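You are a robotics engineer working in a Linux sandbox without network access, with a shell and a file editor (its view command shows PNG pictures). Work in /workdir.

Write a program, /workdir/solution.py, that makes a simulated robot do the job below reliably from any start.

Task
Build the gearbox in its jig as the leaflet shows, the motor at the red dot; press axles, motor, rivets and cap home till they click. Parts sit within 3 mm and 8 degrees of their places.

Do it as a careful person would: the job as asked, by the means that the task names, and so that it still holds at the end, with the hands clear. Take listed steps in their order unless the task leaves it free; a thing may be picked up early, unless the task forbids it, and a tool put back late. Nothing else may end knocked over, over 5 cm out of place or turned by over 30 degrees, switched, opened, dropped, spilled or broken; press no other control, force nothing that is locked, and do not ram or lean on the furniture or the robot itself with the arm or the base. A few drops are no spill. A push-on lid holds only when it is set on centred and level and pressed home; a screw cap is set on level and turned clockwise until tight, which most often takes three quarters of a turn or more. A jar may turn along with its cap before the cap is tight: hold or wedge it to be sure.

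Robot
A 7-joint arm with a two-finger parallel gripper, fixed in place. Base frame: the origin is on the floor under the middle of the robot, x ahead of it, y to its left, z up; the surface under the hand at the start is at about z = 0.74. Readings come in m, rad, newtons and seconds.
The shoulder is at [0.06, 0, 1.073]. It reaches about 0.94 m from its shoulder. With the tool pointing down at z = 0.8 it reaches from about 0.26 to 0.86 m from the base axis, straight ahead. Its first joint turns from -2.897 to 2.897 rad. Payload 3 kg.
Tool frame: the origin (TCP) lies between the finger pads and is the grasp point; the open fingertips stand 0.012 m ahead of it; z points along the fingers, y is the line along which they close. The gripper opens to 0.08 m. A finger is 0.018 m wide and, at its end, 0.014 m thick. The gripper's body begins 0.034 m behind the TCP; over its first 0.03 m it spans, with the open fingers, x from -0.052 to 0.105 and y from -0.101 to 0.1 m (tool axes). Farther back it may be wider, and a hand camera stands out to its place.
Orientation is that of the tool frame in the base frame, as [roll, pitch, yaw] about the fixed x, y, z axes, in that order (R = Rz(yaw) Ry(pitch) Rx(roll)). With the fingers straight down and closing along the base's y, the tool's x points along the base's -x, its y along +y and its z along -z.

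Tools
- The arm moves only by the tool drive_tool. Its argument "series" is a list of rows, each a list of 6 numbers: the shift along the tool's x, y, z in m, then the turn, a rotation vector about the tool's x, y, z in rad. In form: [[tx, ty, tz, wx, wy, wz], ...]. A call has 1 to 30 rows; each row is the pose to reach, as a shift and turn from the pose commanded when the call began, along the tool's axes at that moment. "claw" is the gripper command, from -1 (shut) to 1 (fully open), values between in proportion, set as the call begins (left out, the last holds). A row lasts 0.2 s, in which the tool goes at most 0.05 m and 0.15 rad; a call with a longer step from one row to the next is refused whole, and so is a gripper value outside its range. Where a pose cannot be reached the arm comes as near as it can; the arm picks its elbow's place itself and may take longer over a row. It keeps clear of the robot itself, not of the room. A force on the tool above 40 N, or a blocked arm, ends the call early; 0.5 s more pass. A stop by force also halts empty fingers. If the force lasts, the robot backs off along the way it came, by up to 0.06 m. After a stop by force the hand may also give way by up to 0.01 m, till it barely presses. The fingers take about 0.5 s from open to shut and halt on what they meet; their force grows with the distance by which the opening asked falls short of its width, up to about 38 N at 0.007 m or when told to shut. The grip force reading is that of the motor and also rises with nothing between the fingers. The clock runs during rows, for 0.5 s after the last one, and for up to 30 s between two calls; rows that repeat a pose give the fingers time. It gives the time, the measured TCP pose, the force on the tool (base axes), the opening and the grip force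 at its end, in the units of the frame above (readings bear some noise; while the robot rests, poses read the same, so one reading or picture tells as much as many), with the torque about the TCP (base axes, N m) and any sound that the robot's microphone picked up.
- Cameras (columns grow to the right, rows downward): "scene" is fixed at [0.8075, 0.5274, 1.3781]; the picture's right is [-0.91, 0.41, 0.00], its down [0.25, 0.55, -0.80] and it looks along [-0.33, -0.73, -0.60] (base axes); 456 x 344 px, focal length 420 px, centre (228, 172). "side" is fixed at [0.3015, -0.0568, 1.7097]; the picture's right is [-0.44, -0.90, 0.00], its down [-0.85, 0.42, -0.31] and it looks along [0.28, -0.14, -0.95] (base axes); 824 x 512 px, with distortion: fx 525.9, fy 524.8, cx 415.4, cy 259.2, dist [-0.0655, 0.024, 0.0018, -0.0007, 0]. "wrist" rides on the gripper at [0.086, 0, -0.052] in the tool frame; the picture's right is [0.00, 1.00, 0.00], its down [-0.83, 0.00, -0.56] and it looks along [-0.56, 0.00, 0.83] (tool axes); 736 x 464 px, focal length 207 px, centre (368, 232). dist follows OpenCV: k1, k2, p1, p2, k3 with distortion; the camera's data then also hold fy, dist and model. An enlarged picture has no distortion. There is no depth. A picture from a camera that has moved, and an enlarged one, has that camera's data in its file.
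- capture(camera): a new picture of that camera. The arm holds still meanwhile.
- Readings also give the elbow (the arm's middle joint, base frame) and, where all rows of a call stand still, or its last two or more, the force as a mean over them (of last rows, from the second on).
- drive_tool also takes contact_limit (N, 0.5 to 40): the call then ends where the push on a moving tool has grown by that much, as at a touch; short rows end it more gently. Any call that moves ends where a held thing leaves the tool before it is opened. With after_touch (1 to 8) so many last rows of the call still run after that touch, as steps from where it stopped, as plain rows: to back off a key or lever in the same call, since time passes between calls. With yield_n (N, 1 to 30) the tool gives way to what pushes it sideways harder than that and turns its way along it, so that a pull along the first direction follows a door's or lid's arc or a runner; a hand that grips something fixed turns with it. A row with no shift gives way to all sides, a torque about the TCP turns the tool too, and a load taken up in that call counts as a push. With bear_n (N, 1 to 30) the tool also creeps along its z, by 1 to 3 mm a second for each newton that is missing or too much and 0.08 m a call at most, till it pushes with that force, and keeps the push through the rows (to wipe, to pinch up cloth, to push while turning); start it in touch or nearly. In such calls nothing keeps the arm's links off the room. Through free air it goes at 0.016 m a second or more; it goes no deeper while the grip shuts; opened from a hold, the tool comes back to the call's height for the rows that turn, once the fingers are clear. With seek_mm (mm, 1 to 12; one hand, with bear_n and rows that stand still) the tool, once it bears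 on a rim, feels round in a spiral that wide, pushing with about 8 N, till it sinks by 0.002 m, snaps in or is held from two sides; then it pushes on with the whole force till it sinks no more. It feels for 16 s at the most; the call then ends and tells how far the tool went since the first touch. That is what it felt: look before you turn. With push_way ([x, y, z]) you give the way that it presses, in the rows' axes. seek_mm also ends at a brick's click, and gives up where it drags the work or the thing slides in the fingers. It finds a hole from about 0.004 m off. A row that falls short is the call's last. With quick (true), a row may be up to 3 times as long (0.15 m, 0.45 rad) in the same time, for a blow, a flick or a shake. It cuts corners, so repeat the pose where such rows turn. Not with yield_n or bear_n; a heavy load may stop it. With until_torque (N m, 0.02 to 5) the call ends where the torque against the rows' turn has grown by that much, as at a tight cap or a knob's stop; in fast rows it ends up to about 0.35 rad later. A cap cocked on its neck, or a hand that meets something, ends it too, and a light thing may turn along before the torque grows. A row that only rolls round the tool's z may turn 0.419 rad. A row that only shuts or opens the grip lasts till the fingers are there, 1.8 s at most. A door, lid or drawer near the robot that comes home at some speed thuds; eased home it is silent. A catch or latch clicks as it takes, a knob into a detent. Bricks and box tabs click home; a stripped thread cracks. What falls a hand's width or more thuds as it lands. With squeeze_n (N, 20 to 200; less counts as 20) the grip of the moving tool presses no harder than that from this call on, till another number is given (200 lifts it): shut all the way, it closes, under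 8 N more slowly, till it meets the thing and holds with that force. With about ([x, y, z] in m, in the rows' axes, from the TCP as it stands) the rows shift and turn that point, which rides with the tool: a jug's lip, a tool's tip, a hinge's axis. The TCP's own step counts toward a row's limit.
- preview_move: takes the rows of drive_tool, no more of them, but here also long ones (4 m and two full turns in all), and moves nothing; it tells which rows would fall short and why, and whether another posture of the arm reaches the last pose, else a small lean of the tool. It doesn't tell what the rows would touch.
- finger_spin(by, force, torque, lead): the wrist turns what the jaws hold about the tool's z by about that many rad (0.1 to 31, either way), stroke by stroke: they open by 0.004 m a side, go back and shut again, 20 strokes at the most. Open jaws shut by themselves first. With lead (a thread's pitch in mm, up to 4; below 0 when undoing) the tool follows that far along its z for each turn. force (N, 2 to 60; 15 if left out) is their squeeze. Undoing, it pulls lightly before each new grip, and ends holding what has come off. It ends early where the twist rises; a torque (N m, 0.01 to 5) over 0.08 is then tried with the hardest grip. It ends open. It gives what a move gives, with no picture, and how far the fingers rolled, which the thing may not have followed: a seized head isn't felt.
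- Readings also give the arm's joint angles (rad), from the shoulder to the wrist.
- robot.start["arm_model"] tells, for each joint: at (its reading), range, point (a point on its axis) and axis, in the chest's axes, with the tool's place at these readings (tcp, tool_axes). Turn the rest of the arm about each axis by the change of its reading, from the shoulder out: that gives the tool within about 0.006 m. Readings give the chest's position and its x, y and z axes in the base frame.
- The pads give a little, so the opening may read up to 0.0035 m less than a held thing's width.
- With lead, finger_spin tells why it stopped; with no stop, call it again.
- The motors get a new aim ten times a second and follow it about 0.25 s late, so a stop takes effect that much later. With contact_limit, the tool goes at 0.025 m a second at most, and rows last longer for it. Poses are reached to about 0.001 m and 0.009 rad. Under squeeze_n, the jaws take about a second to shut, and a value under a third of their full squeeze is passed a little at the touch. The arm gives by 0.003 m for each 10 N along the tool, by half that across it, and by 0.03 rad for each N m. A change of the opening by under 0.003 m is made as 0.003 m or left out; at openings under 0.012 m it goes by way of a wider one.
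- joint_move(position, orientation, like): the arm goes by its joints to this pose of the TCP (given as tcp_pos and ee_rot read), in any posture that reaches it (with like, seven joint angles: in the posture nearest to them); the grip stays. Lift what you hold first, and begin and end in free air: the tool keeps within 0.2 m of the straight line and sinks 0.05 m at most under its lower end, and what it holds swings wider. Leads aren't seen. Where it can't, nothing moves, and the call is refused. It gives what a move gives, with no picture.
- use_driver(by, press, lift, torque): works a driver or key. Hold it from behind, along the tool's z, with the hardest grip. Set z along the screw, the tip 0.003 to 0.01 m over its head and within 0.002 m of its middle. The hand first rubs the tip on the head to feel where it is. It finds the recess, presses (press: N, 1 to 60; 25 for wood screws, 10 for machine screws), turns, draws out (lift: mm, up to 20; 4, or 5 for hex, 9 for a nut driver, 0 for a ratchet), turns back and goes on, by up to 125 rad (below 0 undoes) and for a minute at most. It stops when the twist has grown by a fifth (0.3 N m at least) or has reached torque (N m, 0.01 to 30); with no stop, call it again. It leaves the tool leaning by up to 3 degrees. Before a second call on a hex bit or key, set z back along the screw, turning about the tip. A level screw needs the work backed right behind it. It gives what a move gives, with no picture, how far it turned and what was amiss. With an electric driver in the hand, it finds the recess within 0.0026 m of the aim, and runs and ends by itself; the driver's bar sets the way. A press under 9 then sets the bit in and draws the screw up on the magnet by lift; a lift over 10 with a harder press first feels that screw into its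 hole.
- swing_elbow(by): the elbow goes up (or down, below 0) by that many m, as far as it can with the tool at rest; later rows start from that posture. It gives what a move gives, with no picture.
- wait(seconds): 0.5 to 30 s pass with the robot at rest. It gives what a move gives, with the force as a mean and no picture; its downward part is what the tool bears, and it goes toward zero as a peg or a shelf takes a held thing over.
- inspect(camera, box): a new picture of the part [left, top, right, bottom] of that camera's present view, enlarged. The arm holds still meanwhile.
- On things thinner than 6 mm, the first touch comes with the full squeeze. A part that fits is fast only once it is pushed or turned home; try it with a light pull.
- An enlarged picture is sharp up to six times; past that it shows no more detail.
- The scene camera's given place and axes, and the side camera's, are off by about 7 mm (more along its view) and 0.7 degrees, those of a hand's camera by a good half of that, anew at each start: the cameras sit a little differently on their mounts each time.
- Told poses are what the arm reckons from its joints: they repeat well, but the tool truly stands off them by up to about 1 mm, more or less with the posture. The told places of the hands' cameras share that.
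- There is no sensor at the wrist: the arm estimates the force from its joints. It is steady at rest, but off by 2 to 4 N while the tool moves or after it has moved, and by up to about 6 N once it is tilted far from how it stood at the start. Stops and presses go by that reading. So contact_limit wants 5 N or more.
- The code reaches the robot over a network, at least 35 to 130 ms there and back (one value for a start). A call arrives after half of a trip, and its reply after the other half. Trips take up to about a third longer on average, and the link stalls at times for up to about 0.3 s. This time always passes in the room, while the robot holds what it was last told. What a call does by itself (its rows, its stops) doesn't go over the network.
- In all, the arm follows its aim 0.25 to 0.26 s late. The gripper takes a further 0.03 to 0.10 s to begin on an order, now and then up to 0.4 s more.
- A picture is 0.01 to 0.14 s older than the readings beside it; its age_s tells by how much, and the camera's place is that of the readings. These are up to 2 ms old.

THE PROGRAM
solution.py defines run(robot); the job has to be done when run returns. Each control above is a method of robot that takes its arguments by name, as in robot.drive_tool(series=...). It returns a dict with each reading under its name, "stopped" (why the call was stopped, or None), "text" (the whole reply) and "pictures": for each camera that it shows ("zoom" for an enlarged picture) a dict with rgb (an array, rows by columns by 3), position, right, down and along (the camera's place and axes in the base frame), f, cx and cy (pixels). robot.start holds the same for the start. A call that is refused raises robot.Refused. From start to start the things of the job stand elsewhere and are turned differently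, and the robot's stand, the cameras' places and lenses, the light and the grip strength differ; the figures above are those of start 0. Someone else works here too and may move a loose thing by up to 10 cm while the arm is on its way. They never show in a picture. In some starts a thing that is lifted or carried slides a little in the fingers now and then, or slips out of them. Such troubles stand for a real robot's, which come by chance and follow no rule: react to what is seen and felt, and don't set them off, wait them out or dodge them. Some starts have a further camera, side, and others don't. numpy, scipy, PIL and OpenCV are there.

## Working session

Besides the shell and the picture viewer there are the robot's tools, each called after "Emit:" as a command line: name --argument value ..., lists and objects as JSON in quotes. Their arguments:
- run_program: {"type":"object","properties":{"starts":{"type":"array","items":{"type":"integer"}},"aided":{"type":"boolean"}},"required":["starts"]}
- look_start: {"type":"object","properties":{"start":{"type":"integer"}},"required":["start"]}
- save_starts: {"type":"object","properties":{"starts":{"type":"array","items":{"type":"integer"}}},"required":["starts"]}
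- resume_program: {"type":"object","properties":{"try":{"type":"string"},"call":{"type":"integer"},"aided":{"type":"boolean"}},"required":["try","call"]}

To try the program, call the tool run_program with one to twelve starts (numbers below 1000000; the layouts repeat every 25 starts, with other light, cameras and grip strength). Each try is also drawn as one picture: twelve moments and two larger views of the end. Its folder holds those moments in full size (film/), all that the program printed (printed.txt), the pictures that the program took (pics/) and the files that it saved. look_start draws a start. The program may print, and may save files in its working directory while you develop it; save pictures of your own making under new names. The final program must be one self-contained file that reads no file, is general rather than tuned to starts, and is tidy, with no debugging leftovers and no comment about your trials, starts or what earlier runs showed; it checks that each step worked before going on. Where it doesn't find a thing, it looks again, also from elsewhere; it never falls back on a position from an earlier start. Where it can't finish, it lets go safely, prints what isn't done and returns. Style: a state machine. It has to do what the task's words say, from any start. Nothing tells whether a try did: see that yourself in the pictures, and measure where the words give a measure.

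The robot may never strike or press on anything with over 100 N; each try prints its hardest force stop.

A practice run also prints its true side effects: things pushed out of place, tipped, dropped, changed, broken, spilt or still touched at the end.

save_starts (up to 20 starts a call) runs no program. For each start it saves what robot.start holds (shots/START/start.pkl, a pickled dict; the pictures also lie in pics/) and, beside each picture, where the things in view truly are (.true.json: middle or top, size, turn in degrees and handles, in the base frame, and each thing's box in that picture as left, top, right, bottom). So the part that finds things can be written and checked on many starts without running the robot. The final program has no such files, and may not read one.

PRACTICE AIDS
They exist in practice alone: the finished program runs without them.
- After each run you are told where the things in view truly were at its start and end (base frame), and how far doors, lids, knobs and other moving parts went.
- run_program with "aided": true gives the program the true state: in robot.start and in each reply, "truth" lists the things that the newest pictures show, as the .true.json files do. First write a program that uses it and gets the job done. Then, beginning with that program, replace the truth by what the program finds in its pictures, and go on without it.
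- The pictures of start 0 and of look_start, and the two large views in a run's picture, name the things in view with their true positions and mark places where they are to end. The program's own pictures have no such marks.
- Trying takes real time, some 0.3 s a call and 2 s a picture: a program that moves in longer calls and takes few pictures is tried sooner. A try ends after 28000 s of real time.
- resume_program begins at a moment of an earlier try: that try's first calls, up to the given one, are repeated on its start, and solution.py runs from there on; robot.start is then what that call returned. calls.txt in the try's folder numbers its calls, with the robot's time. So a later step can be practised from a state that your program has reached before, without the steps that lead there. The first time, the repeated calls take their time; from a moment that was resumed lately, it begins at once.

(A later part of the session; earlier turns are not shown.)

```bash
cd /workdir; ls runs | tail -15; python dev/an.py 057_start717 | cut -c1-260 | tail -150
```

```text
055_start710
055_start711
056_start706
057_start712
057_start713
057_start714
057_start715
057_start716
057_start717
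057_start718
057_start719
057_start720
057_start721
057_start722
057_start723
== 057_start717 
33 case: L33(.65 t0) seat0.2,0/0 
53 axle: L53(.71 t0) seat0.0,0/0 P15 * L76(.70 t0) seat0.0,0/0 P15 * L99(.69 t0) seat0.0,0/0 P14 * L122(.68 t0) seat0.0,0/0 P16 * 
148 white gear: L148(.78 t0) seat0.6,0/0 L168(.81 t0) seat0.6,0/0 L188(.81 t0) seat0.6,0/0 
208 output gear: L208(.80 t0) seat0.1,8/8 
228 motor: L228(.70 t90) holder6.9,45/45 A240(h.67 d0.2 r4 g.75) L246(.60 t0) seat0.8,0/0 C(0.1 0.7 0.1) home1.5,0/0 P20 * 
284 red sleeve: L284(.90 t0) seat0.1,0/0 
304 yellow sleeve: L304(.78 t0) seat0.0,0/0 CARRY315>SEARCH SEARCH317 L335(.87 t0) seat0.3,4/4 
355 blue sleeve: L355(.77 t0) seat0.2,0/0 A367(h.95 d1.3 r0 g.69) 
375 rivet: L375(.73 t90) noplan L379(.79 t90) lying11.5,0/0 L394(.68 t90) rake17.7,34/6 L418(.78 t90) noplan L422(.77 t90) noplan 
426 plate: L426(.84 t0) seat0.2,0/0 
446 rivet: L446(.81 t90) holder8.0,52/38 CARRY457>SEARCH SEARCH459 L477(.75 t90) seat8.8,48/42 C(0.1 1.3 0.0) home0.7,0/0 P14 * L527(.83 t90) lying11.3,0/0 L542(.78 t90) seat6.2,50/40 C(0.0 1.4 0. ) home0.7,0/0 P15 * L577(.79 t90) seat5.4,50/40 C(0.0 1.4 0.2) 
```

```bash
cd /workdir; python dev/an.py 057_start717 375 900 | cut -c1-330 | head -150; cat dev/t127.py; cat dev/t128.py
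```

```text
== 057_start717 
375 rivet: L375(.73 t90) noplan L379(.79 t90) lying11.5,0/0 L394(.68 t90) rake17.7,34/6 L418(.78 t90) noplan L422(.77 t90) noplan 
426 plate: L426(.84 t0) seat0.2,0/0 
446 rivet: L446(.81 t90) holder8.0,52/38 CARRY457>SEARCH SEARCH459 L477(.75 t90) seat8.8,48/42 C(0.1 1.3 0.0) home0.7,0/0 P14 * L527(.83 t90) lying11.3,0/0 L542(.78 t90) seat6.2,50/40 C(0.0 1.4 0. ) home0.7,0/0 P15 * L577(.79 t90) seat5.4,50/40 C(0.0 1.4 0.2) home0.7,0/0 P15 * L611(.65 t89) noplan L615(.67 t90) noplan L619(.67 t
from dims import *
import sys
ims=[]
for run,n in [a.split(':') for a in sys.argv[1:]]:
    job,st,robot=at_call(run,int(n)); b=job.bench
    H=b.clutter.heights; im=cv2.applyColorMap(np.uint8(np.clip(H/MM*2,0,255)),cv2.COLORMAP_TURBO); im[H==0]=0
    im=cv2.resize(im,None,fx=4,fy=4,interpolation=cv2.INTER_NEAREST)
    for t in b.things():
        for bl in t.blocks:
            c=(b.clutter.cells(bl)+0.5)*4; cv2.polylines(im,[cv2.convexHull(np.int32(c))],True,(255,255,255),1)
    im=im[::-1][:330].copy(); cv2.putText(im,f'{run}:{n}',(5,320),0,0.6,(0,255,255),1); ims.append(im)
    print(run,n,st,[ (p.kind.name,np.round(apply(inv(b.field),p.middle)/MM),np.round(p.pose[:3,2]@b.field[:3,:3],2),round(b.reach(p),3),b.holds_on(p)) for p in b.loose if p.kind is RIVET and apply(inv(b.field),p.middle)[1]>0.09])
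cv2.imwrite('/workdir/m.png',np.vstack(ims))
from dims import *
import sys
run,n=sys.argv[1].split(':')
job,st,robot=at_call(run,int(n),'PLAN'); b=job.bench; p=job.part; kind=p.kind; T=p.pose
print(st,p.kind.name,apply(inv(b.field),p.middle)/MM)
site=b.site(p.middle,p)
corners=apply(T,kind.shape.corners)
for angle in np.arange(0,360,15)*DEG:
    closing=direction(angle); across=corners@closing; centre=at(T,z=kind.height/2)
    centre+=closing*((across.max()+across.min())/2-centre@closing)
    patch=apply(inv(T),centre+np.array(list(itertools.product((-1,1),repeat=3)))*MM)
    tools,cost=holds(kind,T,closing,patch,1/8,0.8); w=np.ptp(across)/MM
    f=np.isfinite(site.fingers(tools,finger_points(w,w+OPENING))); bo=np.isfinite(site.body(tools)); r=np.isfinite(site.reach(tools))
    print(round(np.degrees(wrap(angle-heading(b.field)))),round(w,1),len(tools),'fing',f.sum(),'body',bo.sum(),'reach',r.sum(),'fb',(f&bo).sum(),'all',(f&bo&r).sum())
c=apply(b.field,np.array([(x,y,0) for y in range(100,128,1) for x in range(-64,0,4)])*MM).reshape(28,16,3)
print(np.round(b.clutter.at(c)/MM).astype(int)[::-2])
```

```bash
cd /workdir; cat src/i_bench.py
```

```text
# ---------------------------------------------------------------- the leaflet's steps and the bench

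@dataclass(eq=False)
class Step:
    kind: Kind
    seat: tuple             # in mm from the middle of the case's underside
    entry: float            # the part is guided over so many mm above its seat
    lifts: tuple = (0,)     # the heights above its seat at which it may be let go
    clicks: bool = False


AXLE_TOP = 37
STEPS = [
    Step(CASE, (0, 0, 0), 6),
    *(Step(AXLE, (x, 0, 4), top - 4, clicks=True) for x, top in zip(AXLE_X, BOSS_TOPS)),
    *(Step(GEAR, (x, 0, top), AXLE_TOP - top, (30 - top, 31.5 - top)) for x, top in zip(AXLE_X[:3], BOSS_TOPS)),
    Step(OUTPUT, (AXLE_X[3], 0, BOSS_TOPS[3]), AXLE_TOP - BOSS_TOPS[3], (7.5, 9)),
    Step(MOTOR, (MOTOR_X, 0, 8.75), 9, (0, 2, 4, 5.5), clicks=True),
    *(Step(kind, (x, 0, top + 7.5), AXLE_TOP - top - 7.5, (23 - top, 24.5 - top))
      for kind, x, top in zip(SLEEVES, AXLE_X, BOSS_TOPS)),
    Step(PLATE, (0, 0, 34), 21),
    *(Step(RIVET, (x, y, 28), 9, (0, 2, 4), clicks=True) for x, y in POSTS),
    Step(ROLLER, (AXLE_X[3], 0, 37), 18, (0, 3, 6)),
    Step(CAP, (AXLE_X[3], 0, 49), 6, (0, 2), clicks=True)]

# What holds a part upright on the board: the places, the height of the part's underside, the guided depth.
HOLDERS = {AXLE: (AXLE_CUPS, 6, 11), RIVET: (RIVET_CUPS, 9, 9), MOTOR: ([MOTOR_RING], 10, 7)}
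UPSIDE_DOWN = pose(R=DOWN)
RAKE = 80 * MM          # how far a part is drawn out of a corner
SHOVE = 60 * MM         # how far it is pushed away from what keeps the fingers off
SLIDE = 1.5 * MM        # how far the fingers may slide down a part that they press home
FAR = 0.79              # beyond this reach the hand has to lean
# Where a part may lie in the tool's x and z (mm) to be looked at, and what each choice costs.
LOOKS = ((45, 75, 0.1), (10, 80, 0.0), (-35, 85, 0.6), (-80, 110, 1.5), (10, 135, 2.0), (-80, 155, 3.0))


@dataclass(eq=False)
class Goal:
    """A place to bring a part to, with all the poses in which it may be let go there."""
    name: str
    seat: np.ndarray
    entry: float
    poses: np.ndarray
    costs: np.ndarray
    ends: np.ndarray = None     # for raking, where it is drawn to from each pose


def alike_poses(kind, T, count=24):
    """The poses that a part cannot be told apart in."""
    turns = list(spins(np.zeros(3), count if kind.round else 2 if kind is MOTOR else 1))
    flips = [np.eye(4), pose(EZ * kind.height * MM, rot(EX * math.pi))][:1 + kind.flips]
    return [T @ turn @ flip for flip in flips for turn in turns]


def plain_goal(name, T):
    T = moved(T, 0.5 * MM * EZ)
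    return Goal(name, T, 0.0, T[None], np.zeros(1))


def guided_goal(name, kind, seat, entry, lifts, cost):
    rows = [(moved(T, EZ * lift * MM), cost + 0.2 * (lift - lifts[0]))
            for lift in lifts for T in alike_poses(kind, seat)]
    return Goal(name, seat, entry * MM, *map(np.array, zip(*rows)))


class Bench:
    """What is known of where everything is."""

    def __init__(self, joints, board, jig):
        self.joints, self.board, self.jig = joints, board, jig
        self.field = board.pose     # the frame in which the bench is searched
        self.fixtures = {BOARD: board, JIG: jig}
        self.loose = []
        self.spares = {}        # for each kind, the next likeliest places of a part
        self.built = {}         # the part of each step that is done
        self.failed = []        # poses that the tool did not get to, or that were of no use
        self.clutter = None

    @property
    def floor(self):
        return self.field[2, 3]

    def things(self, but=None):
        return [thing for thing in [*self.fixtures.values(), *self.built.values(), *self.loose] if thing is not but]

    def missing(self):
        """How many parts of each kind are nowhere to be seen."""
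        needed = Counter(step.kind for step in STEPS if step not in self.built)
        return needed - Counter(part.kind for part in self.loose)

    def carries(self, part, slack, but=None):
        """Whether the bench or a known thing lies close under a part."""
        corners = np.vstack(part.blocks)
        low, high = corners.min(0) - slack, corners.max(0) + slack
        blocks = [block for thing in self.things(but) for block in thing.blocks]
        return low[2] < self.floor or any(((block.max(0) > low) & (block.min(0) < high)).all() for block in blocks)

    def seat(self, step):
        return self.jig.pose @ pose(np.add(step.seat, (0, 0, JIG_TOP)) * MM)

    def holes(self):
        """The poses in which a loose axle can stand: in a cup on the board, or in a free boss of the case."""
        cups = [self.board.pose @ pose(np.r_[place, HOLDERS[AXLE][1]] * MM) for place in AXLE_CUPS]
        bosses = [self.seat(step) for step in STEPS if step.kind is AXLE and step not in self.built]
        return cups + bosses if STEPS[0] in self.built else cups

    def could_stand(self, axle, but):
        """Whether an axle stands in a hole or in the open; else it is the upright edge of another thing."""
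        axis = apply(axle.pose, np.outer(np.linspace(4, 29, 11) * MM, EZ))
        in_hole = any(distance(axle.middle[:2], T[:2, 3]) < 5 * MM for T in self.holes())
        return in_hole or not any(thing.encloses(axis).any() for thing in self.things(but))

    def standing_axles(self, views):
        """The axles that are not known and stand in a hole, where they mirror what is near and only edges show."""
        found = []
        for T in self.holes():
            if all(distance(part.middle[:2], T[:2, 3]) > 5 * MM for part in self.loose if part.kind is AXLE):
                near, solids = nearest_views(views, T[:3, 3], 4), [thing.solid for thing in self.things()]
                found.append((fit_pose(near, AXLE, T, (1, 1, 1, 2, 2, 1), (1.2, 0.8), solids)[1], T))
        return [Thing(AXLE, T) for met, T in sorted(found, key=first, reverse=True) if met > 0.53]

    def register(self, views, fixture):
        """What makes told poses true near the jig or the board, in the posture of these views."""
        whole = near = fixture.kind.shape
        if fixture is self.jig and STEPS[0] in self.built:
            near = Shape()
            for step in self.built:
                near.include(step.kind.shape, np.add(step.seat, (0, 0, JIG_TOP)), rims=not step.kind.toothed)
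            whole = Shape().include(near).include(whole)
        solids = [part.solid for part in self.loose if distance(part.middle, fixture.middle) < 0.2]

        def error(x):
            return fixture.pose @ flat_pose(*x) @ inv(fixture.pose)

        x = np.zeros(4)
        for shape, spread, widths in ((whole, (1.5, 1.5, 0.5, 0.3), (2, 1.3, 0.8, 0.5)),
                                      (near, (0.4, 0.4, 0.1, 0.3), (0.5, 0.35, 0.25))):
            x, met = fit_edges(lambda x: [(v, shape, fixture.pose, solids, error(x) @ v.pose) for v in views],
                               x, np.array(spread) * (MM, MM, MM, DEG), widths)
        return error(x) if met > 0.25 else np.eye(4), met

    def follow_board(self, views):
        """Finds the loose board anew; where it has been moved, what lies on it has gone along."""
        before, halves = self.board.pose, BOARD.shape.corners.max(0)[:2]
        _, rough = spot_board(views, self.field, (-260, 260), (-200, 200), 3, 2)
        rough[2, 3] = self.floor
        T, met = fit_pose(views, BOARD, rough, (5, 5, 0.01, 0.01, 0.01, 2), (4, 2.5, 1.5, 1))
        if met > 0.4 and max(distance(at(T, x), at(before, x)) for x in (-150, 150)) > 2.5 * MM:
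            self.board.pose = T
            for part in self.loose:
                if (np.abs(apply(inv(before), part.middle)[:2]) < halves).all():
                    part.pose = T @ inv(before) @ part.pose

    def map_clutter(self, views, least=16):
        self.clutter = Clutter(views, self.field, self.things(), least, self.clutter)

    def within(self, part, halves):
        """Whether a part lies in a rectangle round the jig's middle."""
        return (np.abs(apply(inv(self.jig.pose), part.middle)[:2]) < halves).all()

    def on_jig(self, part):
        return self.within(part, np.array([76, 42]) * MM + min(part.kind.radius, 0.03) / 2)

    def in_case(self, part):
        return self.within(part, np.array([68, 27]) * MM) and STEPS[0] in self.built

    def undo(self, step):
        """Counts a step as not done, and with it those whose parts keep the hand from its part."""
        for later in STEPS[STEPS.index(step):]:
            on_its_axis = later.seat[:2] == step.seat[:2] and later.kind is not GEAR
            covers = later.seat[0] >= step.seat[0] if step.kind is GEAR else on_its_axis
            if (covers or later.kind is PLATE) and later in self.built:
                self.loose.append(self.built.pop(later))

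    def topmost(self):
        """The last step built whose part lifts off: it has not clicked, and it is not the gear under the motor."""
        captive = any(step.kind is MOTOR for step in self.built) and next(step for step in STEPS if step.kind is GEAR)
        free = (step for step in STEPS[:0:-1] if step in self.built and not step.clicks and step is not captive)
        return next(free, None)

    def relief(self, things, centre, half, cell, margins, slack=0.0):
        """The heights of some things and of the clutter, which is mapped generously and may be given some slack."""
        origin = centre[:2] - half * MM
        points = grid(flat_pose(*origin, 0, 0), (0, 2 * half), (0, 2 * half), cell)
        heights = np.zeros(points.shape[:2], np.float32)
        for block in sorted((block for thing in things for block in thing.blocks), key=lambda b: b[:, 2].max()):
            fill_hull(heights, (block[:, :2] - origin) / (cell * MM), float(block[:, 2].max()))
        clutter = np.maximum(self.clutter.at(points) - slack, 0) + np.float32(self.floor)
        return Relief(np.maximum(heights, clutter), origin, cell * MM, margins)

    def overview(self, but=None, slack=0.0):
        return self.relief(self.things(but), at(self.field, -100, -130), 640, 4, (6, 14), slack)

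    def site(self, centre, part, lying_there=True, reach=50, slack=0.0):
        guards = [Thing(GUARD, axle.pose) for step, axle in self.built.items()
                  if step.kind is AXLE and distance(axle.middle[:2], centre[:2]) > 12 * MM]
        near = self.relief(self.things(part) + guards, centre, reach + part.kind.radius / MM, 0.5, (0.6, 1.5, 3), slack)
        return Site(self.joints, near, self.overview(None if lying_there else part, slack), self.failed)

    def free_spot(self, part=None):
        """An open place on the mat that the arm reaches with ease, away from where a part lies now."""
        relief = self.overview()
        heights = relief.maps[0]
        room = cv2.distanceTransform(np.uint8(heights < self.floor + MM), cv2.DIST_L2, 5) * relief.cell
        x, y = np.meshgrid(*[start + np.arange(len(heights)) * relief.cell for start in relief.origin])
        points = np.dstack([x, y, 0 * heights + self.floor])
        reach = np.linalg.norm((points - self.joints.shoulder)[..., :2], axis=2)
        wanted = 0.085 + (part.kind.radius if part else 0) / 2
        score = np.minimum(room, wanted) - np.maximum(np.abs(reach - 0.52) - 0.06, 0)
        score -= 0.03 * np.linalg.norm(points - self.jig.pose[:3, 3], axis=2)
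        return points[np.unravel_index(score.argmax(), score.shape)]

    def open_goal(self, name, part, turns, costs, lifts=(0.5,)):
        """Poses on a free spot, for some turns of the part."""
        spot, rows = self.free_spot(part), []
        for (R, cost), lift in itertools.product(zip(turns, costs), lifts):
            T = about_middle(part.kind, spot, R)
            rise = self.floor + lift * MM - apply(T, part.kind.shape.corners)[:, 2].min()
            rows.append((moved(T, EZ * rise), cost + 0.15 * lift))
        return Goal(name, pose(spot), 0.0, *map(np.array, zip(*rows)))

    def goals(self, part, step, used):
        """Where a part may go next, best first: its seat, or a place from which that is easier to reach."""
        kind, tilt = part.kind, tilt_of(part.pose)
        tilt = min(tilt, math.pi - tilt) if kind.flips else tilt
        if step:
            cost = 5.0 * (tilt > 25 * DEG and kind not in (RIVET, MOTOR) and used["upright"] + used["holder"] < 3)
            yield guided_goal("seat", kind, self.seat(step), step.entry, step.lifts, cost)
        if kind in HOLDERS:
            yield from self.holder_goals(part, 3.0 + 3 * used["holder"])
        else:
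            for share, cost in ((0, 3.0), (0.3, 3.5), (0.6, 5.0), (0.9, 7.0)):
                if not share or share * kind.tipping < tilt and not kind.length:
                    yield self.tilted_goal("upright", part, share * kind.tipping, cost + 3 * used["upright"])
        if not kind.length and kind is not GEAR and tilt > 40 * DEG:
            for angle, cost in ((90, 5.0), (105, 6.0)) if tilt > 140 * DEG else ((90, 9.0),):
                yield self.tilted_goal("lying", part, angle * DEG, cost + 4 * used["lying"])

    def holder_goals(self, part, cost):
        """The free holders of a part's kind that are nearest to the jig."""
        places, height, entry = HOLDERS[part.kind]
        seats = [self.board.pose @ pose(np.r_[place, height] * MM) for place in places]
        seats = [T for T in seats if all(distance(other.middle[:2], T[:2, 3]) > 0.012 + other.kind.radius / 2
                                         for other in self.loose if not other.kind.length)]
        for T in sorted(seats, key=lambda T: distance(T[:3, 3], self.jig.pose[:3, 3]))[:2]:
            yield guided_goal("holder", replace(part.kind, flats=False), T, entry, (0, 2, 4), cost)

    def tilted_goal(self, name, part, tilt, cost):
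        """A free spot, with the part tilted by an angle; a lying part is best left across the arm's reach."""
        outward = direction(self.joints.bearing(self.free_spot(part)))
        ends = [T[:3, :3] for T in alike_poses(part.kind, np.eye(4), 1)][::1 + (part.kind is MOTOR)]
        turns = [rot(EZ * angle * DEG) @ rot(EY * side * tilt) @ end
                 for angle in range(0, 360, 30 if tilt else 15) for side in (SIDES if tilt else (1,)) for end in ends]
        costs = [cost + 3 * abs(R[:, 2] @ outward) * (name == "lying") for R in turns]
        return self.open_goal(name, part, turns, costs, (0.5, 4, 12, 28) if tilt else (0.5, 3))

    def plan(self, part, step, used):
        """The next move for a part, or None where the hand has no room to take it."""
        site = self.site(part.middle, part)
        ways, best = [grasps for grasps in ways_to_take(part.kind, part.pose, site) if grasps], None
        for goal in self.goals(part, step, used) if ways else ():
            if not best or goal.costs.min() + min(grasps[0].cost for grasps in ways) < best.cost:
                best = self.plan_onward(part, ways, goal, best)
        for slant in (0, 8, -8, 15, -15, 20, -20):
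            if not best and slant == 8 and self.reach(part) > FAR - 0.05:
                best = self.plan_rake(part)
            if not best or best.cost > 16 and not slant:
                ways += rough_ways(part.kind, part.pose, site, slant)
                best = self.plan_onward(part, ways, self.aside_goal(part, 11.0 + 6 * used["aside"]), best)
        return best or self.plan_tight(part, 4 * MM) or self.plan_tight(part, 8 * MM)

    def plan_tight(self, part, slack):
        """How to fetch a part from close by the clutter, which the fingers may then just touch."""
        site = self.site(part.middle, part, slack=slack)
        ways = [*ways_to_take(part.kind, part.pose, site), *rough_ways(part.kind, part.pose, site, 0)]
        return self.plan_onward(part, ways, self.aside_goal(part))

    def reach(self, part):
        return distance(part.middle[:2], self.joints.shoulder[:2])

    def holds_on(self, part, shift=np.zeros(3)):
        """In how many ways the hand has room to take a part squarely where it lies, or some way from there."""
        return sum(map(len, ways_to_take(part.kind, moved(part.pose, shift), self.site(part.middle + shift, part))))

    def cornered(self, part):
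        return self.reach(part) > FAR or not self.holds_on(part)

    def neighbours(self, part):
        """The loose parts that may keep the fingers from a part, nearest first."""
        outline = cv2.convexHull(np.float32(np.vstack(part.blocks)[:, :2] / MM))
        gaps = {other: min(-cv2.pointPolygonTest(outline, corner[:2] / MM, True) for corner in np.vstack(other.blocks))
                for other in self.loose if other is not part}
        return sorted((other for other in gaps if gaps[other] < 36), key=gaps.get)

    def loose_plate(self):
        return next((part for part in self.loose if part.kind is PLATE), None)

    def rake_goals(self, part, plate, end, stuck):
        """One end of the plate slopes down behind a part and draws it toward the robot, best to where it can be taken.

        In the big hole the part follows the plate; at a plain edge it mostly goes the way that the edge faces.
        """
        corners, inward = np.vstack(part.blocks), -direction(self.joints.bearing(part.middle))
        drawn = [thing for thing in self.loose if thing is plate or distance(thing.middle, part.middle) < 0.06]
        before, after = (self.relief(things, part.middle, 220, 1, (2,))
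                         for things in (self.things(part), [thing for thing in self.things() if thing not in drawn]))
        outline = np.array([(x, y, 0) for x in range(-68, 69, 4) for y in range(-27, 28, 6)]) * MM
        yaws = [yaw for yaw in np.arange(0, 360, 5) * DEG if direction(yaw) @ inward > 0.5]
        rows = []
        for yaw, slope, offset in itertools.product(yaws, (22, 28, 35, 42, 50), (0, -4, 4, -12, 12)):
            back, caught = direction(yaw), end < 0 and abs(offset) < 5
            behind = ((corners - part.middle) @ back).min() - 4 * MM
            foot = part.middle + back * behind + np.cross(EZ, back) * offset * MM
            foot[2] = corners[:, 2].min() + 1.5 * MM
            T = pose(foot, rot(EZ * yaw) @ rot(-EY * slope * DEG)) @ flat_pose(68 * MM, 0, 0, math.pi * (end > 0))
            for swerve in np.arange(-40, 41, 10) * DEG:
                way, course = direction(yaw + swerve), direction(yaw + swerve * (1 if caught else 0.3))
                lead = np.ptp(corners[:, 2]) / math.tan(slope * DEG) / (way @ back)
                if before.room(apply(T, outline) - way * lead)[0] < 0:
                    continue
                steps = np.arange(-lead, RAKE, 4 * MM)[:, None, None]
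                free = np.minimum(after.room(apply(T, outline) + steps * way)[0],
                                  after.room(corners + 1.5 * MM * EZ + (steps + lead / 2).clip(0) * course)[0]) > 0
                drag = steps[np.argmin(np.r_[free, False]) - 1].item()
                if drag > 20 * MM and free[0]:
                    cost = 6 * (1 - course @ inward) + 4 * (1 - drag / RAKE) + ((slope - 40) / 15) ** 2
                    cost += abs(offset) / 8 + (1 if caught else 3) * (0.5 + (swerve / 0.5) ** 2)
                    cost += stuck(*np.round(course * drag / (8 * MM)))
                    rows.append((moved(T, -way * lead), cost, moved(T, way * drag)))
        rows.sort(key=second)
        return [Goal("rake", part.pose, 0.0, *map(np.array, zip(*rows[i:i + 200]))) for i in range(0, len(rows), 200)]

    def plan_rake(self, part):
        """How to take the plate, as long as it is loose, and draw a small part out of its corner with it.

        Where that works only with the plate lying the other way round, the move is to turn it.
        """
        plate, best = self.loose_plate(), None
        if not plate or part.kind.length:
            return None
        here, there = self.site(plate.middle, plate), self.site(part.middle, plate, False, 160)
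        stuck = cache(lambda *cell: 7 / (1 + self.holds_on(part, np.array(cell) * 8 * MM) / 15))
        goals = [(end, goal) for end in SIDES for goal in self.rake_goals(part, plate, end, stuck)]
        for T in (plate.pose, plate.pose @ flat_pose(0, 0, 0, math.pi)):
            ways = list(ways_to_take(PLATE, T, here))
            for end, goal in goals:
                far_holds = [[grasp for grasp in way if end * (inv(grasp.part) @ grasp.tool)[0, 3] < -20 * MM]
                             for way in ways]
                best = cheapest_move(far_holds, goal, there, best)
            if best and T is plate.pose:
                return best
        return best and cheapest_move(ways_to_take(PLATE, plate.pose, here), plain_goal("turn", T), here)

    def shove_starts(self, part):
        """Ways to push a part with the shut fingers, which lean over it: the direction, the tool's pose, a cost.

        They go behind a small part with their wide or their narrow side, and into the plate's big hole with a corner.
        """
        points, fingers = apply(part.pose, part.kind.shape.points), finger_points(0, 0)
        ground = points[:, 2].min()
        with_a_corner, with_a_side = ((0, 30, -14), (0, 30, 14)), ((0, 15, 0), (0, 30, 0), (0, 45, 0), (90, 10, 0))
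        styles = with_a_corner if part.kind is PLATE else with_a_side
        for yaw, flip, (turn, lean, slant) in itertools.product(range(0, 360, 15), (0, 180), styles):
            way, left = direction(yaw * DEG), direction((yaw + 90) * DEG)
            R = rot(left * lean * DEG) @ rot(-way * slant * DEG) @ tool_axes((yaw + flip + turn) * DEG)
            tips = fingers @ R.T
            edge = tips[tips[:, 2] < tips[:, 2].min() + 0.1 * MM].mean(0)
            if part.kind is PLATE:
                to_rim = unit(np.cross(left, part.pose[:3, 2]) * part.pose[2, 2]) * 11.6 * MM
                place = at(part.pose, MOTOR_X, z=1.2) + to_rim * (0.3, 0.3, 1 if to_rim[2] < 0 else 0.3)
                yield way, pose(place - edge - left * slant / 3 * MM, R), 0.0
                continue
            behind = ((points - part.middle) @ way - (points[:, 2] - ground) * math.tan(lean * DEG)).min() - 2 * MM
            place = np.r_[(part.middle + way * behind)[:2], ground + 1.2 * MM]
            for aside in np.linspace(-1, 1, 9) * (8 if turn else 13):
                yield way, pose(place - edge + left * aside * MM, R), abs(aside) / 5

    def plan_shove(self, part):
        """How the shut fingers can push a part into the open, where they cannot take it as it lies."""
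        points, fingers = apply(part.pose, part.kind.shape.points) + 1.5 * MM * EZ, finger_points(0, 0)
        footprint = np.column_stack([points[:, :2], np.full(len(points), points[:, 2].min())])
        site = self.site(part.middle, part, reach=120)
        relief = self.relief(self.things(part), part.middle, 200, 1, (0.5, 8, 15, 22, 30))
        moves = []
        for way, tool, cost in self.shove_starts(part):
            shifts = np.outer(np.linspace(0, SHOVE, 7), way)
            tools = np.array([moved(tool, shift) for shift in shifts])
            count = np.argmin(np.r_[np.isfinite(site.fingers(tools, fingers)), False])
            if count > 2:
                cost += 3 * (relief.room(points + shifts[:count, None])[0] < 0).sum() + 0.5 * (len(shifts) - count)
                cost += 2 * sum(room < 0 for room in relief.room(footprint + shifts[count - 1]))
                moves.append(Grasp(cost, tool, part.pose, 0.0, end=tools[count - 1]))
        best = None
        for move in sorted(moves, key=lambda move: move.cost):
            if not best or move.cost < best.cost:
                move.cost += site.rate(np.array([move.tool, move.end]), fingers).max()
                best = move if move.cost < (best.cost if best else np.inf) else best
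        return best

    def plan_pour(self, case):
        """How to take the case and tip it over a free spot, the motor's cradle uppermost."""
        ways = list(ways_to_take(CASE, case.pose, self.site(case.middle, case)))
        slopes = list(itertools.product(range(0, 360, 15), (115, 125, 135)))
        turns = [rot(EZ * yaw * DEG) @ rot(EY * tilt * DEG) for yaw, tilt in slopes]
        goal = self.open_goal("pour", case, turns, [(135 - tilt) / 4 for _, tilt in slopes], (3, 15, 30))
        return cheapest_move(ways, goal, replace(self.site(goal.seat[:3, 3], case, False), most_tilt=90 * DEG))

    def aside_goal(self, part, cost=0.0):
        """A free spot, with the part leaning as it does now."""
        turns = [rot(EZ * angle * DEG) @ part.pose[:3, :3] for angle in range(0, 360, 15)]
        return self.open_goal("aside", part, turns, [cost] * len(turns), (1.5, 10, 20, 35))

    def plan_onward(self, part, ways, goal, best=None):
        site = self.site(goal.seat[:3, 3], part, False, 50 if goal.ends is None else 160)
        return cheapest_move(ways, goal, site, best)

    def plan_push(self, part, step):
        """An upright grasp with which to bring home a part that is in its guide already."""
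        short = max(part.middle[2] - at(self.seat(step), z=part.kind.height / 2)[2], 0.0)
        up = EZ * (short + SLIDE)
        ways = ways_to_take(part.kind, moved(part.pose, -up), self.site(part.middle, part))
        best = min(itertools.chain(*ways), default=None,
                   key=lambda grasp: grasp.cost + 4 * tilt_of(grasp.tool @ UPSIDE_DOWN))
        if not best:
            return None
        home = moved(best.part, EZ * SLIDE)
        return replace(best, tool=moved(best.tool, up), part=moved(best.part, up), spot=home,
                       goal=Goal("home", home, step.entry * MM, None, None))

    def look_poses(self, part, eyes, avoid):
        """Two poses of the tool, turned alike, from which the camera sees a part well."""
        centre, scale = part.middle, 1.6 if part.kind.length else 1.0
        bearing = self.joints.bearing(centre)
        pairs, costs = [], []
        for yaw, lean, (x, z, cost) in itertools.product(np.arange(12) * 30 * DEG + bearing, (0, 15, 30), LOOKS):
            R = tool_axes(yaw, direction(bearing - math.pi / 2) * lean * DEG)
            pairs.append([pose(centre - R @ (x, 45 * side, z) * MM * scale, R) for side in SIDES])
            cost += 2 * abs(R[:, 1] @ part.pose[:3, 2]) * (part.kind is AXLE)
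            eye = eyes.camera(pairs[-1][0])[:3, 3]
            costs.append(cost + sum(max(0.0, 1.2 - distance(eye, old) / 0.1) for old in avoid))
        pairs = np.array(pairs)
        site = Site(self.joints, None, self.overview(), self.failed)
        costs = costs + site.rate(pairs, finger_points(0, 80), aloft=True).mean(1)
        points = apply(part.pose, part.kind.shape.corners[::3]) * 0.8 + centre * 0.2
        others = [thing for thing in self.things(part) if distance(thing.middle, centre) < thing.kind.radius + 0.05]
        best = np.argsort(costs)[:40]
        for i in best:
            for T in pairs[i]:
                eye = eyes.camera(T)[:3, 3]
                sight = np.linspace(centre, eye, 30)[None, 2:]
                costs[i] += 2 * np.mean(sum(thing.hides(points, eye) for thing in others) > 0)
                costs[i] += 2 * (self.clutter.at(sight) + self.floor > sight[..., 2]).any()
        i = min(best, key=lambda i: costs[i])
        return list(pairs[i]) if np.isfinite(costs[i]) else []
```

```bash
cd /workdir; cat src/j_job.py | head -420
```

```text
# ---------------------------------------------------------------- the job

class State(Enum):
    SURVEY = auto()
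    SEARCH = auto()
    CHOOSE = auto()
    VERIFY = auto()
    LOCATE = auto()
    PLAN = auto()
    PICK = auto()
    RAKE = auto()
    SHOVE = auto()
    EMPTY = auto()
    POUR = auto()
    CARRY = auto()
    ALIGN = auto()
    INSERT = auto()
    PRESS = auto()
    WITHDRAW = auto()
    RELEASE = auto()
    CHECK = auto()
    FINISH = auto()
    DONE = auto()


STATIONS = ((-280, -400), (-280, -250), (-280, -100), (-100, -100), (80, -100), (80, -250), (-100, -250),
            (80, -400), (-100, -400))
# The tries to insert a part: how far the measured error is trusted, and a shift in mm toward the camera and across.
RETRIES = ((1, 0, 0), (1, 0, 0), (0.3, 0, 0), (0.7, 0.9, 0), (0.7, -0.9, 0), (0.7, 0, 0.9), (0.7, 0, -0.9))
SWING = 20 * DEG        # how far a long part may tip between the fingers while it is carried
SURE = 0.5              # a part that scores less from afar may be something else
MOST_LOOKS = 24         # for one step of the leaflet
MOST_SEARCHES = 6
MOST_POURS = 3
MOST_PICKS = 100        # for the whole job


class Job:
    """The state machine. Each state is the method of its name and returns the state that follows."""

    def __init__(self, robot):
        self.robot = robot
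        self.arm = Arm(robot)
        self.eyes = Eyes(robot, self.arm)
        self.bench = None
        self.first_views = []       # of the whole field
        self.views = []             # the latest such
        self.doubted = []           # kinds and places at which a part was not found or could not be taken
        self.mislaid = {}           # for a kind of which a part was dropped or has gone: where it was last
        self.suspects = []          # the steps of the axles of which one was heard to pop out of its snap
        self.step = None
        self.part = None            # the part that is being worked on
        self.aside = False          # whether that part is only in the way
        self.raked = None           # the part that the plate is to draw out of a corner
        self.guided = False         # whether the part stands in its guide, short of its seat
        self.move = None
        self.held = None            # the part's pose in the tool while it is held
        self.grip = 0.0             # the opening on it
        self.askew = False          # whether it sits between the fingers in a way that could not be made out
        self.emptying = False       # whether parts are being taken off so that the case can be tipped out
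        self.pours = 0              # how often it was tipped out
        self.picks = 0
        self.shift = np.zeros(3)    # of this try from where the goal was measured
        self.error = np.eye(4)      # what makes told poses true at the goal
        self.begin_step(STEPS[0])

    def run(self):
        state = State.SURVEY
        while state is not State.DONE:
            try:
                state = self.enter(state)
            except Exception as fault:
                print(f"Fault in state {state.name}: {fault!r}")
                state = State.DONE if state is State.FINISH else State.FINISH

    def enter(self, state):
        return getattr(self, state.name.lower())()

    def begin_step(self, step):
        self.step = step
        self.tries = Counter()
        self.looked_from = []
        self.arm.clicked = False

    # ------------------------------------------------------------ moving and looking

    def travel(self, T, gap=None, again=True):
        """Goes up, over and down to a pose by the shortest way that has room. Tells whether it arrived."""
        arm, bench = self.arm, self.bench
        if arm.contorted:
            self.straighten()
        relief = bench.overview(self.part if self.held is not None else None)
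        load = [BODY, finger_points(0, max(arm.gap, gap or 0) / MM)]
        if self.held is not None:
            swings = (0, -SWING, SWING) if self.part.kind.length else (0,)
            load += [apply(pose(R=rot(EY * swing)) @ self.held, self.part.kind.shape.corners) for swing in swings]
        load = np.vstack(load)

        def routes():
            if self.held is not None:
                yield [*relief.skim(np.array(arm.path([T], 0.015)), load, bench.floor), T]
            elif min(arm.aim[2, 3], T[2, 3]) > bench.floor + 0.065:
                yield [T]
            for hubs, height in itertools.product(((), (0,), (1,), (0, 1)), (0.09, 0.13, 0.2, 0.28)):
                ends = [moved(P, EZ * max(0.0, bench.floor + height - P[2, 3])) for P in (arm.aim, T)]
                middle = [pose(bench.free_spot() + EZ * height, ends[i][:3, :3]) for i in hubs]
                yield [ends[0], *middle, ends[1], T]

        best = (np.inf,)
        for route in routes():
            poses = np.array(arm.path(route, 0.015))
            tight, wide = relief.clearance(poses, load)
            risk = 8 * (wide < 8 * MM).sum() + 200 * (tight < 0).sum() + 200 * (arm.joints.solve(poses)[1] < 0.03).sum()
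            best = min(best, (risk + len(poses), route), key=first)
            if risk == 0:
                break
        stopped = arm.move(*best[1], speed=0.04 if self.held is None else 0.025, rest=2, gap=gap)
        if self.held is not None and self.lost():
            return False
        if stopped and again:
            self.straighten()
            return self.travel(T, gap, False)
        if stopped:
            bench.failed.append(T)
        return not stopped

    def straighten(self):
        """Takes the arm back to its usual posture, high above the middle of the field."""
        arm, bench = self.arm, self.bench
        bearing = arm.joints.bearing(at(bench.field, -100, -200))
        hub = (arm.joints.shoulder + 0.55 * direction(bearing)) * (1, 1, 0) + (bench.floor + 0.22) * EZ
        risen = nudged(arm.aim, np.r_[0, 0, max(bench.floor + 0.17 - arm.aim[2, 3], 0.03), arm.wrist_bend])
        arm.move(risen, speed=0.02)
        arm.move(pose(hub, arm.aim[:3, :3]))
        arm.unwind(pose(hub, tool_axes(bearing)))

    def rise(self, height):
        return self.arm.move(moved(self.arm.aim, EZ * height), speed=0.012, rest=1)

    def photo(self, points, margin):
        return self.bench.clutter.mark(self.eyes.look(points, margin))

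    def scan(self, field, round_):
        """Pictures of the whole field; each round takes them from other places."""
        dx, dy, yaw = ((0, 0, 0), (-60, 50, 25), (-30, -30, -25))[round_ % 3]
        R = tool_axes(heading(field) + (90 + yaw) * DEG)
        views = []
        for i, (x, y) in enumerate(STATIONS):
            place = at(field, x + dx, y + dy, 200) - R[:, 0] * 0.087
            excess = distance(place[:2], self.arm.joints.shoulder[:2]) - 0.76
            T = pose(place - max(excess, 0.0) * direction(self.arm.joints.bearing(place)), R)
            if self.bench:
                self.travel(T if yaw else self.first_views[i].tool)
            else:
                self.arm.move(T, rest=2)
            views.append(self.eyes.look_down())
        return views

    def take_stock(self, views, levels):
        """Finds the loose parts and the clutter in pictures of the whole field. What is new in them counts most."""
        bench, field = self.bench, self.bench.field
        self.views = views
        bench.loose = [part for part in bench.loose if part.score > SURE]
        bench.loose += bench.standing_axles(views)[:bench.missing()[AXLE]]
        missing = bench.missing()
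        for kind in filter(missing.get, (CASE, PLATE)):
            met, T = spot_slab(kind, views, field, bench.things())
            if met > 0.35:
                bench.loose.append(Thing(kind, T))
        plate = bench.loose_plate()
        if plate:
            under_it = flat_pose(*plate.pose[:2, 3], bench.floor, heading(plate.pose))
            bench.fixtures.setdefault(REST, Thing(REST, under_it))
        met, T = spot_pot(views, field)
        if met > 0.4:
            bench.fixtures[POT] = Thing(POT, T)
        stale = [view is not old and distance(view.eye, old.eye) < 25 * MM and view.unchanged(old, bench.floor + 8 * MM)
                 for view, old in zip(views, self.first_views)]
        for least, kinds in ((80, (OUTPUT, GEAR, ROLLER)), (36, (CAP, *SLEEVES, MOTOR)), (26, (RIVET, AXLE))):
            bench.map_clutter(views, least)
            for kind in filter(missing.get, kinds):
                for view, same in zip(views, stale):
                    bench.clutter.mark(view).weight *= 1 - 0.75 * same * (kind in self.mislaid)
                doubted = [place for other, place in self.doubted if other is kind]
                last_seen = self.mislaid.get(kind)
                parts = find_parts(kind, missing[kind], views, field, bench.things(), levels, doubted, last_seen)
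                parts = [part for part in parts if bench.carries(part, 10 * MM)]
                bench.loose += parts[:missing[kind]]
                bench.spares[kind] = parts[missing[kind]:][:3]
        bench.map_clutter(views)

    def measure(self):
        """Looks at the part from two sides and corrects its pose. Tells whether it is there."""
        bench, part = self.bench, self.part
        views = []
        for T in sorted(bench.look_poses(part, self.eyes, self.looked_from), key=lambda T: distance(T, self.arm.aim)):
            self.travel(T)
            views.append(self.photo(part.middle, 1.3 * part.kind.radius + 0.01))
        if not views:
            return False
        if bench.built and bench.on_jig(part):
            error, _ = bench.register(views, bench.jig)
            for view in views:
                view.pose = error @ view.pose
        if part.kind.length:
            solids = [thing.solid for thing in bench.things(part)]
            T, _ = fit_pose(views, part.kind, part.pose, (5, 5, 3, 1, 1, 4), (4, 2.5, 1.5), solids)
            T, score = fit_pose(views, part.kind, T, (2, 2, 2, 3, 3, 2), (1.5, 1, 0.6, 0.4, 0.25), solids)
        else:
            score, T = identify(part.kind, part.middle, views, bench.things(part), bench.floor, part.pose)
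        found = Thing(part.kind, T, score)
        if score < self.least_score(found) or not bench.carries(found, 4 * MM, part):
            self.looked_from += [view.eye for view in views]
            return False
        part.pose, part.score = moved(T, EZ * max(bench.floor - np.vstack(found.blocks)[:, 2].min(), 0.0)), 1.0
        return True

    def least_score(self, found):
        """How well the part must match to be believed: less where it is known to be, more where edges mimic it."""
        if self.part.score == 1 and distance(found.middle, self.part.middle) < 4 * MM:
            return 0.33
        if found.kind is AXLE and stands(found.pose) and not self.bench.could_stand(found, self.part):
            return np.inf
        least = {MOTOR: 0.42, AXLE: 0.57 if stands(found.pose) else 0.63}.get(found.kind, 0.5)
        return least - 0.03 * max(self.tries["search"] - 3, 0)

    def give_up_place(self):
        """Forgets where the part was thought to be. Tells whether the latest search has another place for it."""
        bench, part = self.bench, self.part
        self.doubted.append((part.kind, part.middle))
        bench.loose.remove(part)
        if not bench.spares.get(part.kind):
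            return False
        bench.loose.append(bench.spares[part.kind].pop(0))
        bench.map_clutter(self.views)
        return True

    def may_empty(self):
        """Whether the case may be emptied: only while it is open, and not again and again."""
        kinds = {step.kind for step in self.bench.built}
        return CASE in kinds and PLATE not in kinds and self.pours < MOST_POURS

    def may_lie_in_case(self, kind):
        """Whether a part was mislaid so near the case that it may hide in it; an axle bounces far."""
        place = self.mislaid.get(kind)
        return place is not None and (kind is AXLE or distance(place[:2], self.bench.jig.middle[:2]) < 0.12)

    def close_up(self, fixture, points):
        """A close picture of some points on the jig or the board; also measures the error of told poses there."""
        views = [self.photo(np.vstack(fixture.blocks), 3 * MM), self.photo(points, 8 * MM)]
        self.error, _ = self.bench.register(views, fixture)
        return views[1]

    def find_in_hand(self, view):
        """Measures how the part sits in the fingers, where it may have slid or swung. Tells how well it matches."""
        kind, T, axes = self.part.kind, view.tool @ self.held, frame_along(-EZ, view.tool[:3, 0])

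        def fitted(kind, start, widths, spread=(0.6, 0.3, 1.5, 0.7, 4, 0.7)):
            found, met = fit_pose([view], kind, start, spread, widths, axes=axes)
            return found, met - 0.004 * max(np.linalg.norm(rotvec(found @ inv(T))) / DEG - 3, 0)

        stayed = fitted(kind, T, (1.2, 0.8, 0.5, 0.35, 0.25, 0.15), (0.4, 0.3, 1.5, 0.5, 1, 0.5))
        pads, plain = pose(at(view.tool, z=6)), replace(kind, toothed=(), pitch=0)
        swings = (0, 8, -8, 16, -16, 24, -24, 32, -32) if stayed[1] < 0.7 else (0,)
        starts = [moved(pads @ pose(R=rot(axes[:, 1] * swing * DEG)) @ inv(pads) @ T, -EZ * depth * MM)
                  for swing in swings for depth in (-7.5, -5, -2.5, 0, 2.5, 5, 8)]
        rough = sorted((fitted(plain, start, (1.2, 0.8, 0.5)) for start in starts), key=second)
        slid = max((fitted(kind, start, (0.6, 0.35, 0.25, 0.15)) for start, _ in rough[-3:]), key=second)
        found, met = slid if slid[1] > stayed[1] + 0.08 else stayed
        if met > 0.3:
            self.held = inv(view.tool) @ found
        return met

    def in_hand(self):
        """The present hold, as the only way to take the part."""
        self.part.pose = self.arm.aim @ self.held
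        return [[Grasp(0.0, self.arm.aim, self.part.pose, self.move.width)]]

    def lower(self, tool, enough):
        """Lowers the tool to a pose, or to so far above it, easing the part past a rim. Tells whether it got there."""
        arm = self.arm
        for _ in range(4):
            arm.creep(tool, 7, 1.2 * MM)
            short = arm.pose[2, 3] - tool[2, 3]
            if short < enough:
                return True
            if self.lost() or arm.blocked or arm.press(9, min(short, 2.5 * MM)) < min(short - 0.7 * MM, 1.5 * MM):
                break
        return False

    def set_down(self):
        """Lowers what is held onto a free spot till it touches, and lets go."""
        arm = self.arm
        spot = pose(self.bench.free_spot(self.part), tool_axes(yaw_and_lean(arm.aim)[0]))
        self.travel(moved(spot, 0.07 * EZ))
        arm.creep(moved(arm.aim, EZ * (spot[2, 3] + 13 * MM - arm.aim[2, 3])), 7, 1.5 * MM)
        self.part.pose = arm.pose @ self.held
        arm.grip(self.grip + OPENING * MM)
        self.held = None
        self.rise(50 * MM)

    def offset_from_seat(self):
        """The part's distance from its seat sideways and upward (mm), and its turn from it (degrees)."""
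        kind, seat = self.part.kind, self.bench.seat(self.step)
        shift = (self.part.middle - at(seat, z=kind.height / 2)) / MM
        turn = min(angle_between(T[:3, 2], self.part.pose[:3, 2]) if kind.round else
                   np.linalg.norm(rotvec(inv(T) @ self.part.pose)) for T in alike_poses(kind, seat, 1))
        return math.hypot(*shift[:2]), shift[2], turn / DEG

    def judge(self):
        """Decides from the part's measured pose what it needs next."""
        self.guided = False
        if self.aside or self.part.kind is not self.step.kind:
            return State.PLAN
        across, above, turn = self.offset_from_seat()
        if across > 2.5 or turn > 10 or above > self.step.entry - 0.5:
            return State.PLAN
        if above < -4 and self.part.kind in SLEEVES:
            self.bench.undo(next(step for step in STEPS if step.kind is GEAR and step.seat[0] == self.step.seat[0]))
            return State.CHOOSE
        fast = self.arm.clicked or not self.step.clicks or self.tries["press"] >= (2 if above < 0.7 else 5)
        if fast and above < (2.0 if self.arm.clicked else 1.3) and turn < 5:
            self.part.pose = self.bench.seat(self.step)
            self.bench.loose.remove(self.part)
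            self.bench.built[self.step] = self.part
            if self.suspects[:1] == [self.step]:
                self.suspects = [] if self.arm.clicked else self.suspects[1:]
            return State.CHOOSE
        self.tries["short"] += 1
        self.guided = self.tries["home"] < 2 * self.tries["seat"] + 2
        return State.EMPTY if self.tries["short"] > 7 and self.may_empty() else State.PLAN

    def lost(self):
        return self.arm.gap < max(self.arm.asked + 0.6 * MM, self.grip - 3 * MM)

    # ------------------------------------------------------------ the states

    def survey(self):
        """Finds the bench and how the camera sits on the hand, then every part."""
        arm, eyes = self.arm, self.eyes
        views = [View(picture) for picture in self.robot.start["pictures"].values()]
        for turn in (0, -50, 100, -150, 200):
            if turn:
                centre = pose(arm.joints.shoulder)
                arm.move(centre @ flat_pose(0, 0, 0, turn * DEG) @ inv(centre) @ arm.aim, rest=1)
                views = [View(self.robot.capture(camera=name)["pictures"][name]) for name in ("wrist", "scene")]
            score, rough = max((spot_board([view], flat_pose(0, 0, TABLE, 0), (-1000, 1000), (-1000, 1000), 10, 5)
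                                for view in views), key=first)
            if score > 1.1:
                break
        else:
            return State.FINISH
        views = self.scan(rough, self.tries["survey"])
        fingers = []
        for gap in (0.016, 0.07):
            arm.move(pose(at(rough, -150, -330, 90), arm.aim[:3, :3]), gap=gap, rest=3)
            fingers.append(eyes.look_at_fingers())
        eyes.fit_place(fingers)
        for view in views:
            eyes.correct(view)
        _, rough = spot_board(views, rough, (-260, 260), (-200, 200), 3, 2)
        board = Thing(BOARD, fit_pose(views, BOARD, rough, (5, 5, 3, 0.01, 0.01, 2), (4, 2.5, 1.5))[0])
        met = eyes.fit_turn(views, [board], (2, 1.2, 0.8, 0.5))
        eyes.balance(views, board)
        jig_met, T = spot_slab(JIG, views, board.pose, [board])
        if min(met, jig_met) < 0.45:
            self.tries["survey"] += 1
            return State.SURVEY if self.tries["survey"] < 3 else State.FINISH
        jig = Thing(JIG, T)
        eyes.fit_place(fingers)
        eyes.fit_turn(views, [board, jig], (1, 0.6, 0.4, 0.3))
        self.bench = Bench(arm.joints, board, jig)
        self.first_views = views
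        self.take_stock(views, (5, 11, 17, 25))
        return State.CHOOSE

    def search(self):
        """Looks over the whole field again."""
        self.tries["search"] += 1
        if self.tries["search"] == 3 and self.may_lie_in_case(self.step.kind) and self.may_empty():
            return State.EMPTY
        if self.tries["search"] > MOST_SEARCHES:
            return State.FINISH
        views = self.scan(self.bench.field, self.tries["search"] - 1)
        self.bench.follow_board(views)
        self.take_stock(views, (2, 7, 12, 18, 25, 33, 41, 50))
        return State.CHOOSE

    def choose(self):
        """Takes the next part of the leaflet in turn, after whatever else lies on the jig.

        Before the case and before the plate it makes sure of every part, so that none is an unknown obstacle.
        Before the plate it also fetches what lies in a corner, as the plate may be needed to rake that out.
        """
        bench = self.bench
        if self.emptying:
            return State.EMPTY
        if self.suspects and self.suspects[0] in bench.built:
            bench.undo(self.suspects[0])
        step = next((step for step in STEPS if step not in bench.built), None)
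        if step is None:
            return State.FINISH
        if step is not self.step:
            self.begin_step(step)
        stocktaking = step.kind in (CASE, PLATE)
        unsure = [part for part in bench.loose if part.score < SURE and stocktaking]
        in_the_way = [part for part in bench.loose if part.kind is not step.kind and bench.on_jig(part)
                      and not (bench.built and self.tries[part] >= 2)]
        parts = [part for part in bench.loose if part.kind is step.kind]
        if step.kind is PLATE:
            in_the_way += [part for part in bench.loose
                           if part.kind is not PLATE and self.tries[part] < 3 and bench.cornered(part)]
        self.aside, self.raked = bool(in_the_way), None
        if unsure:
            self.part = min(unsure, key=lambda part: distance(part.middle, self.arm.aim[:3, 3]))
            return State.VERIFY
        if stocktaking and bench.missing() and self.tries["search"] < 2:
            return State.SEARCH
```

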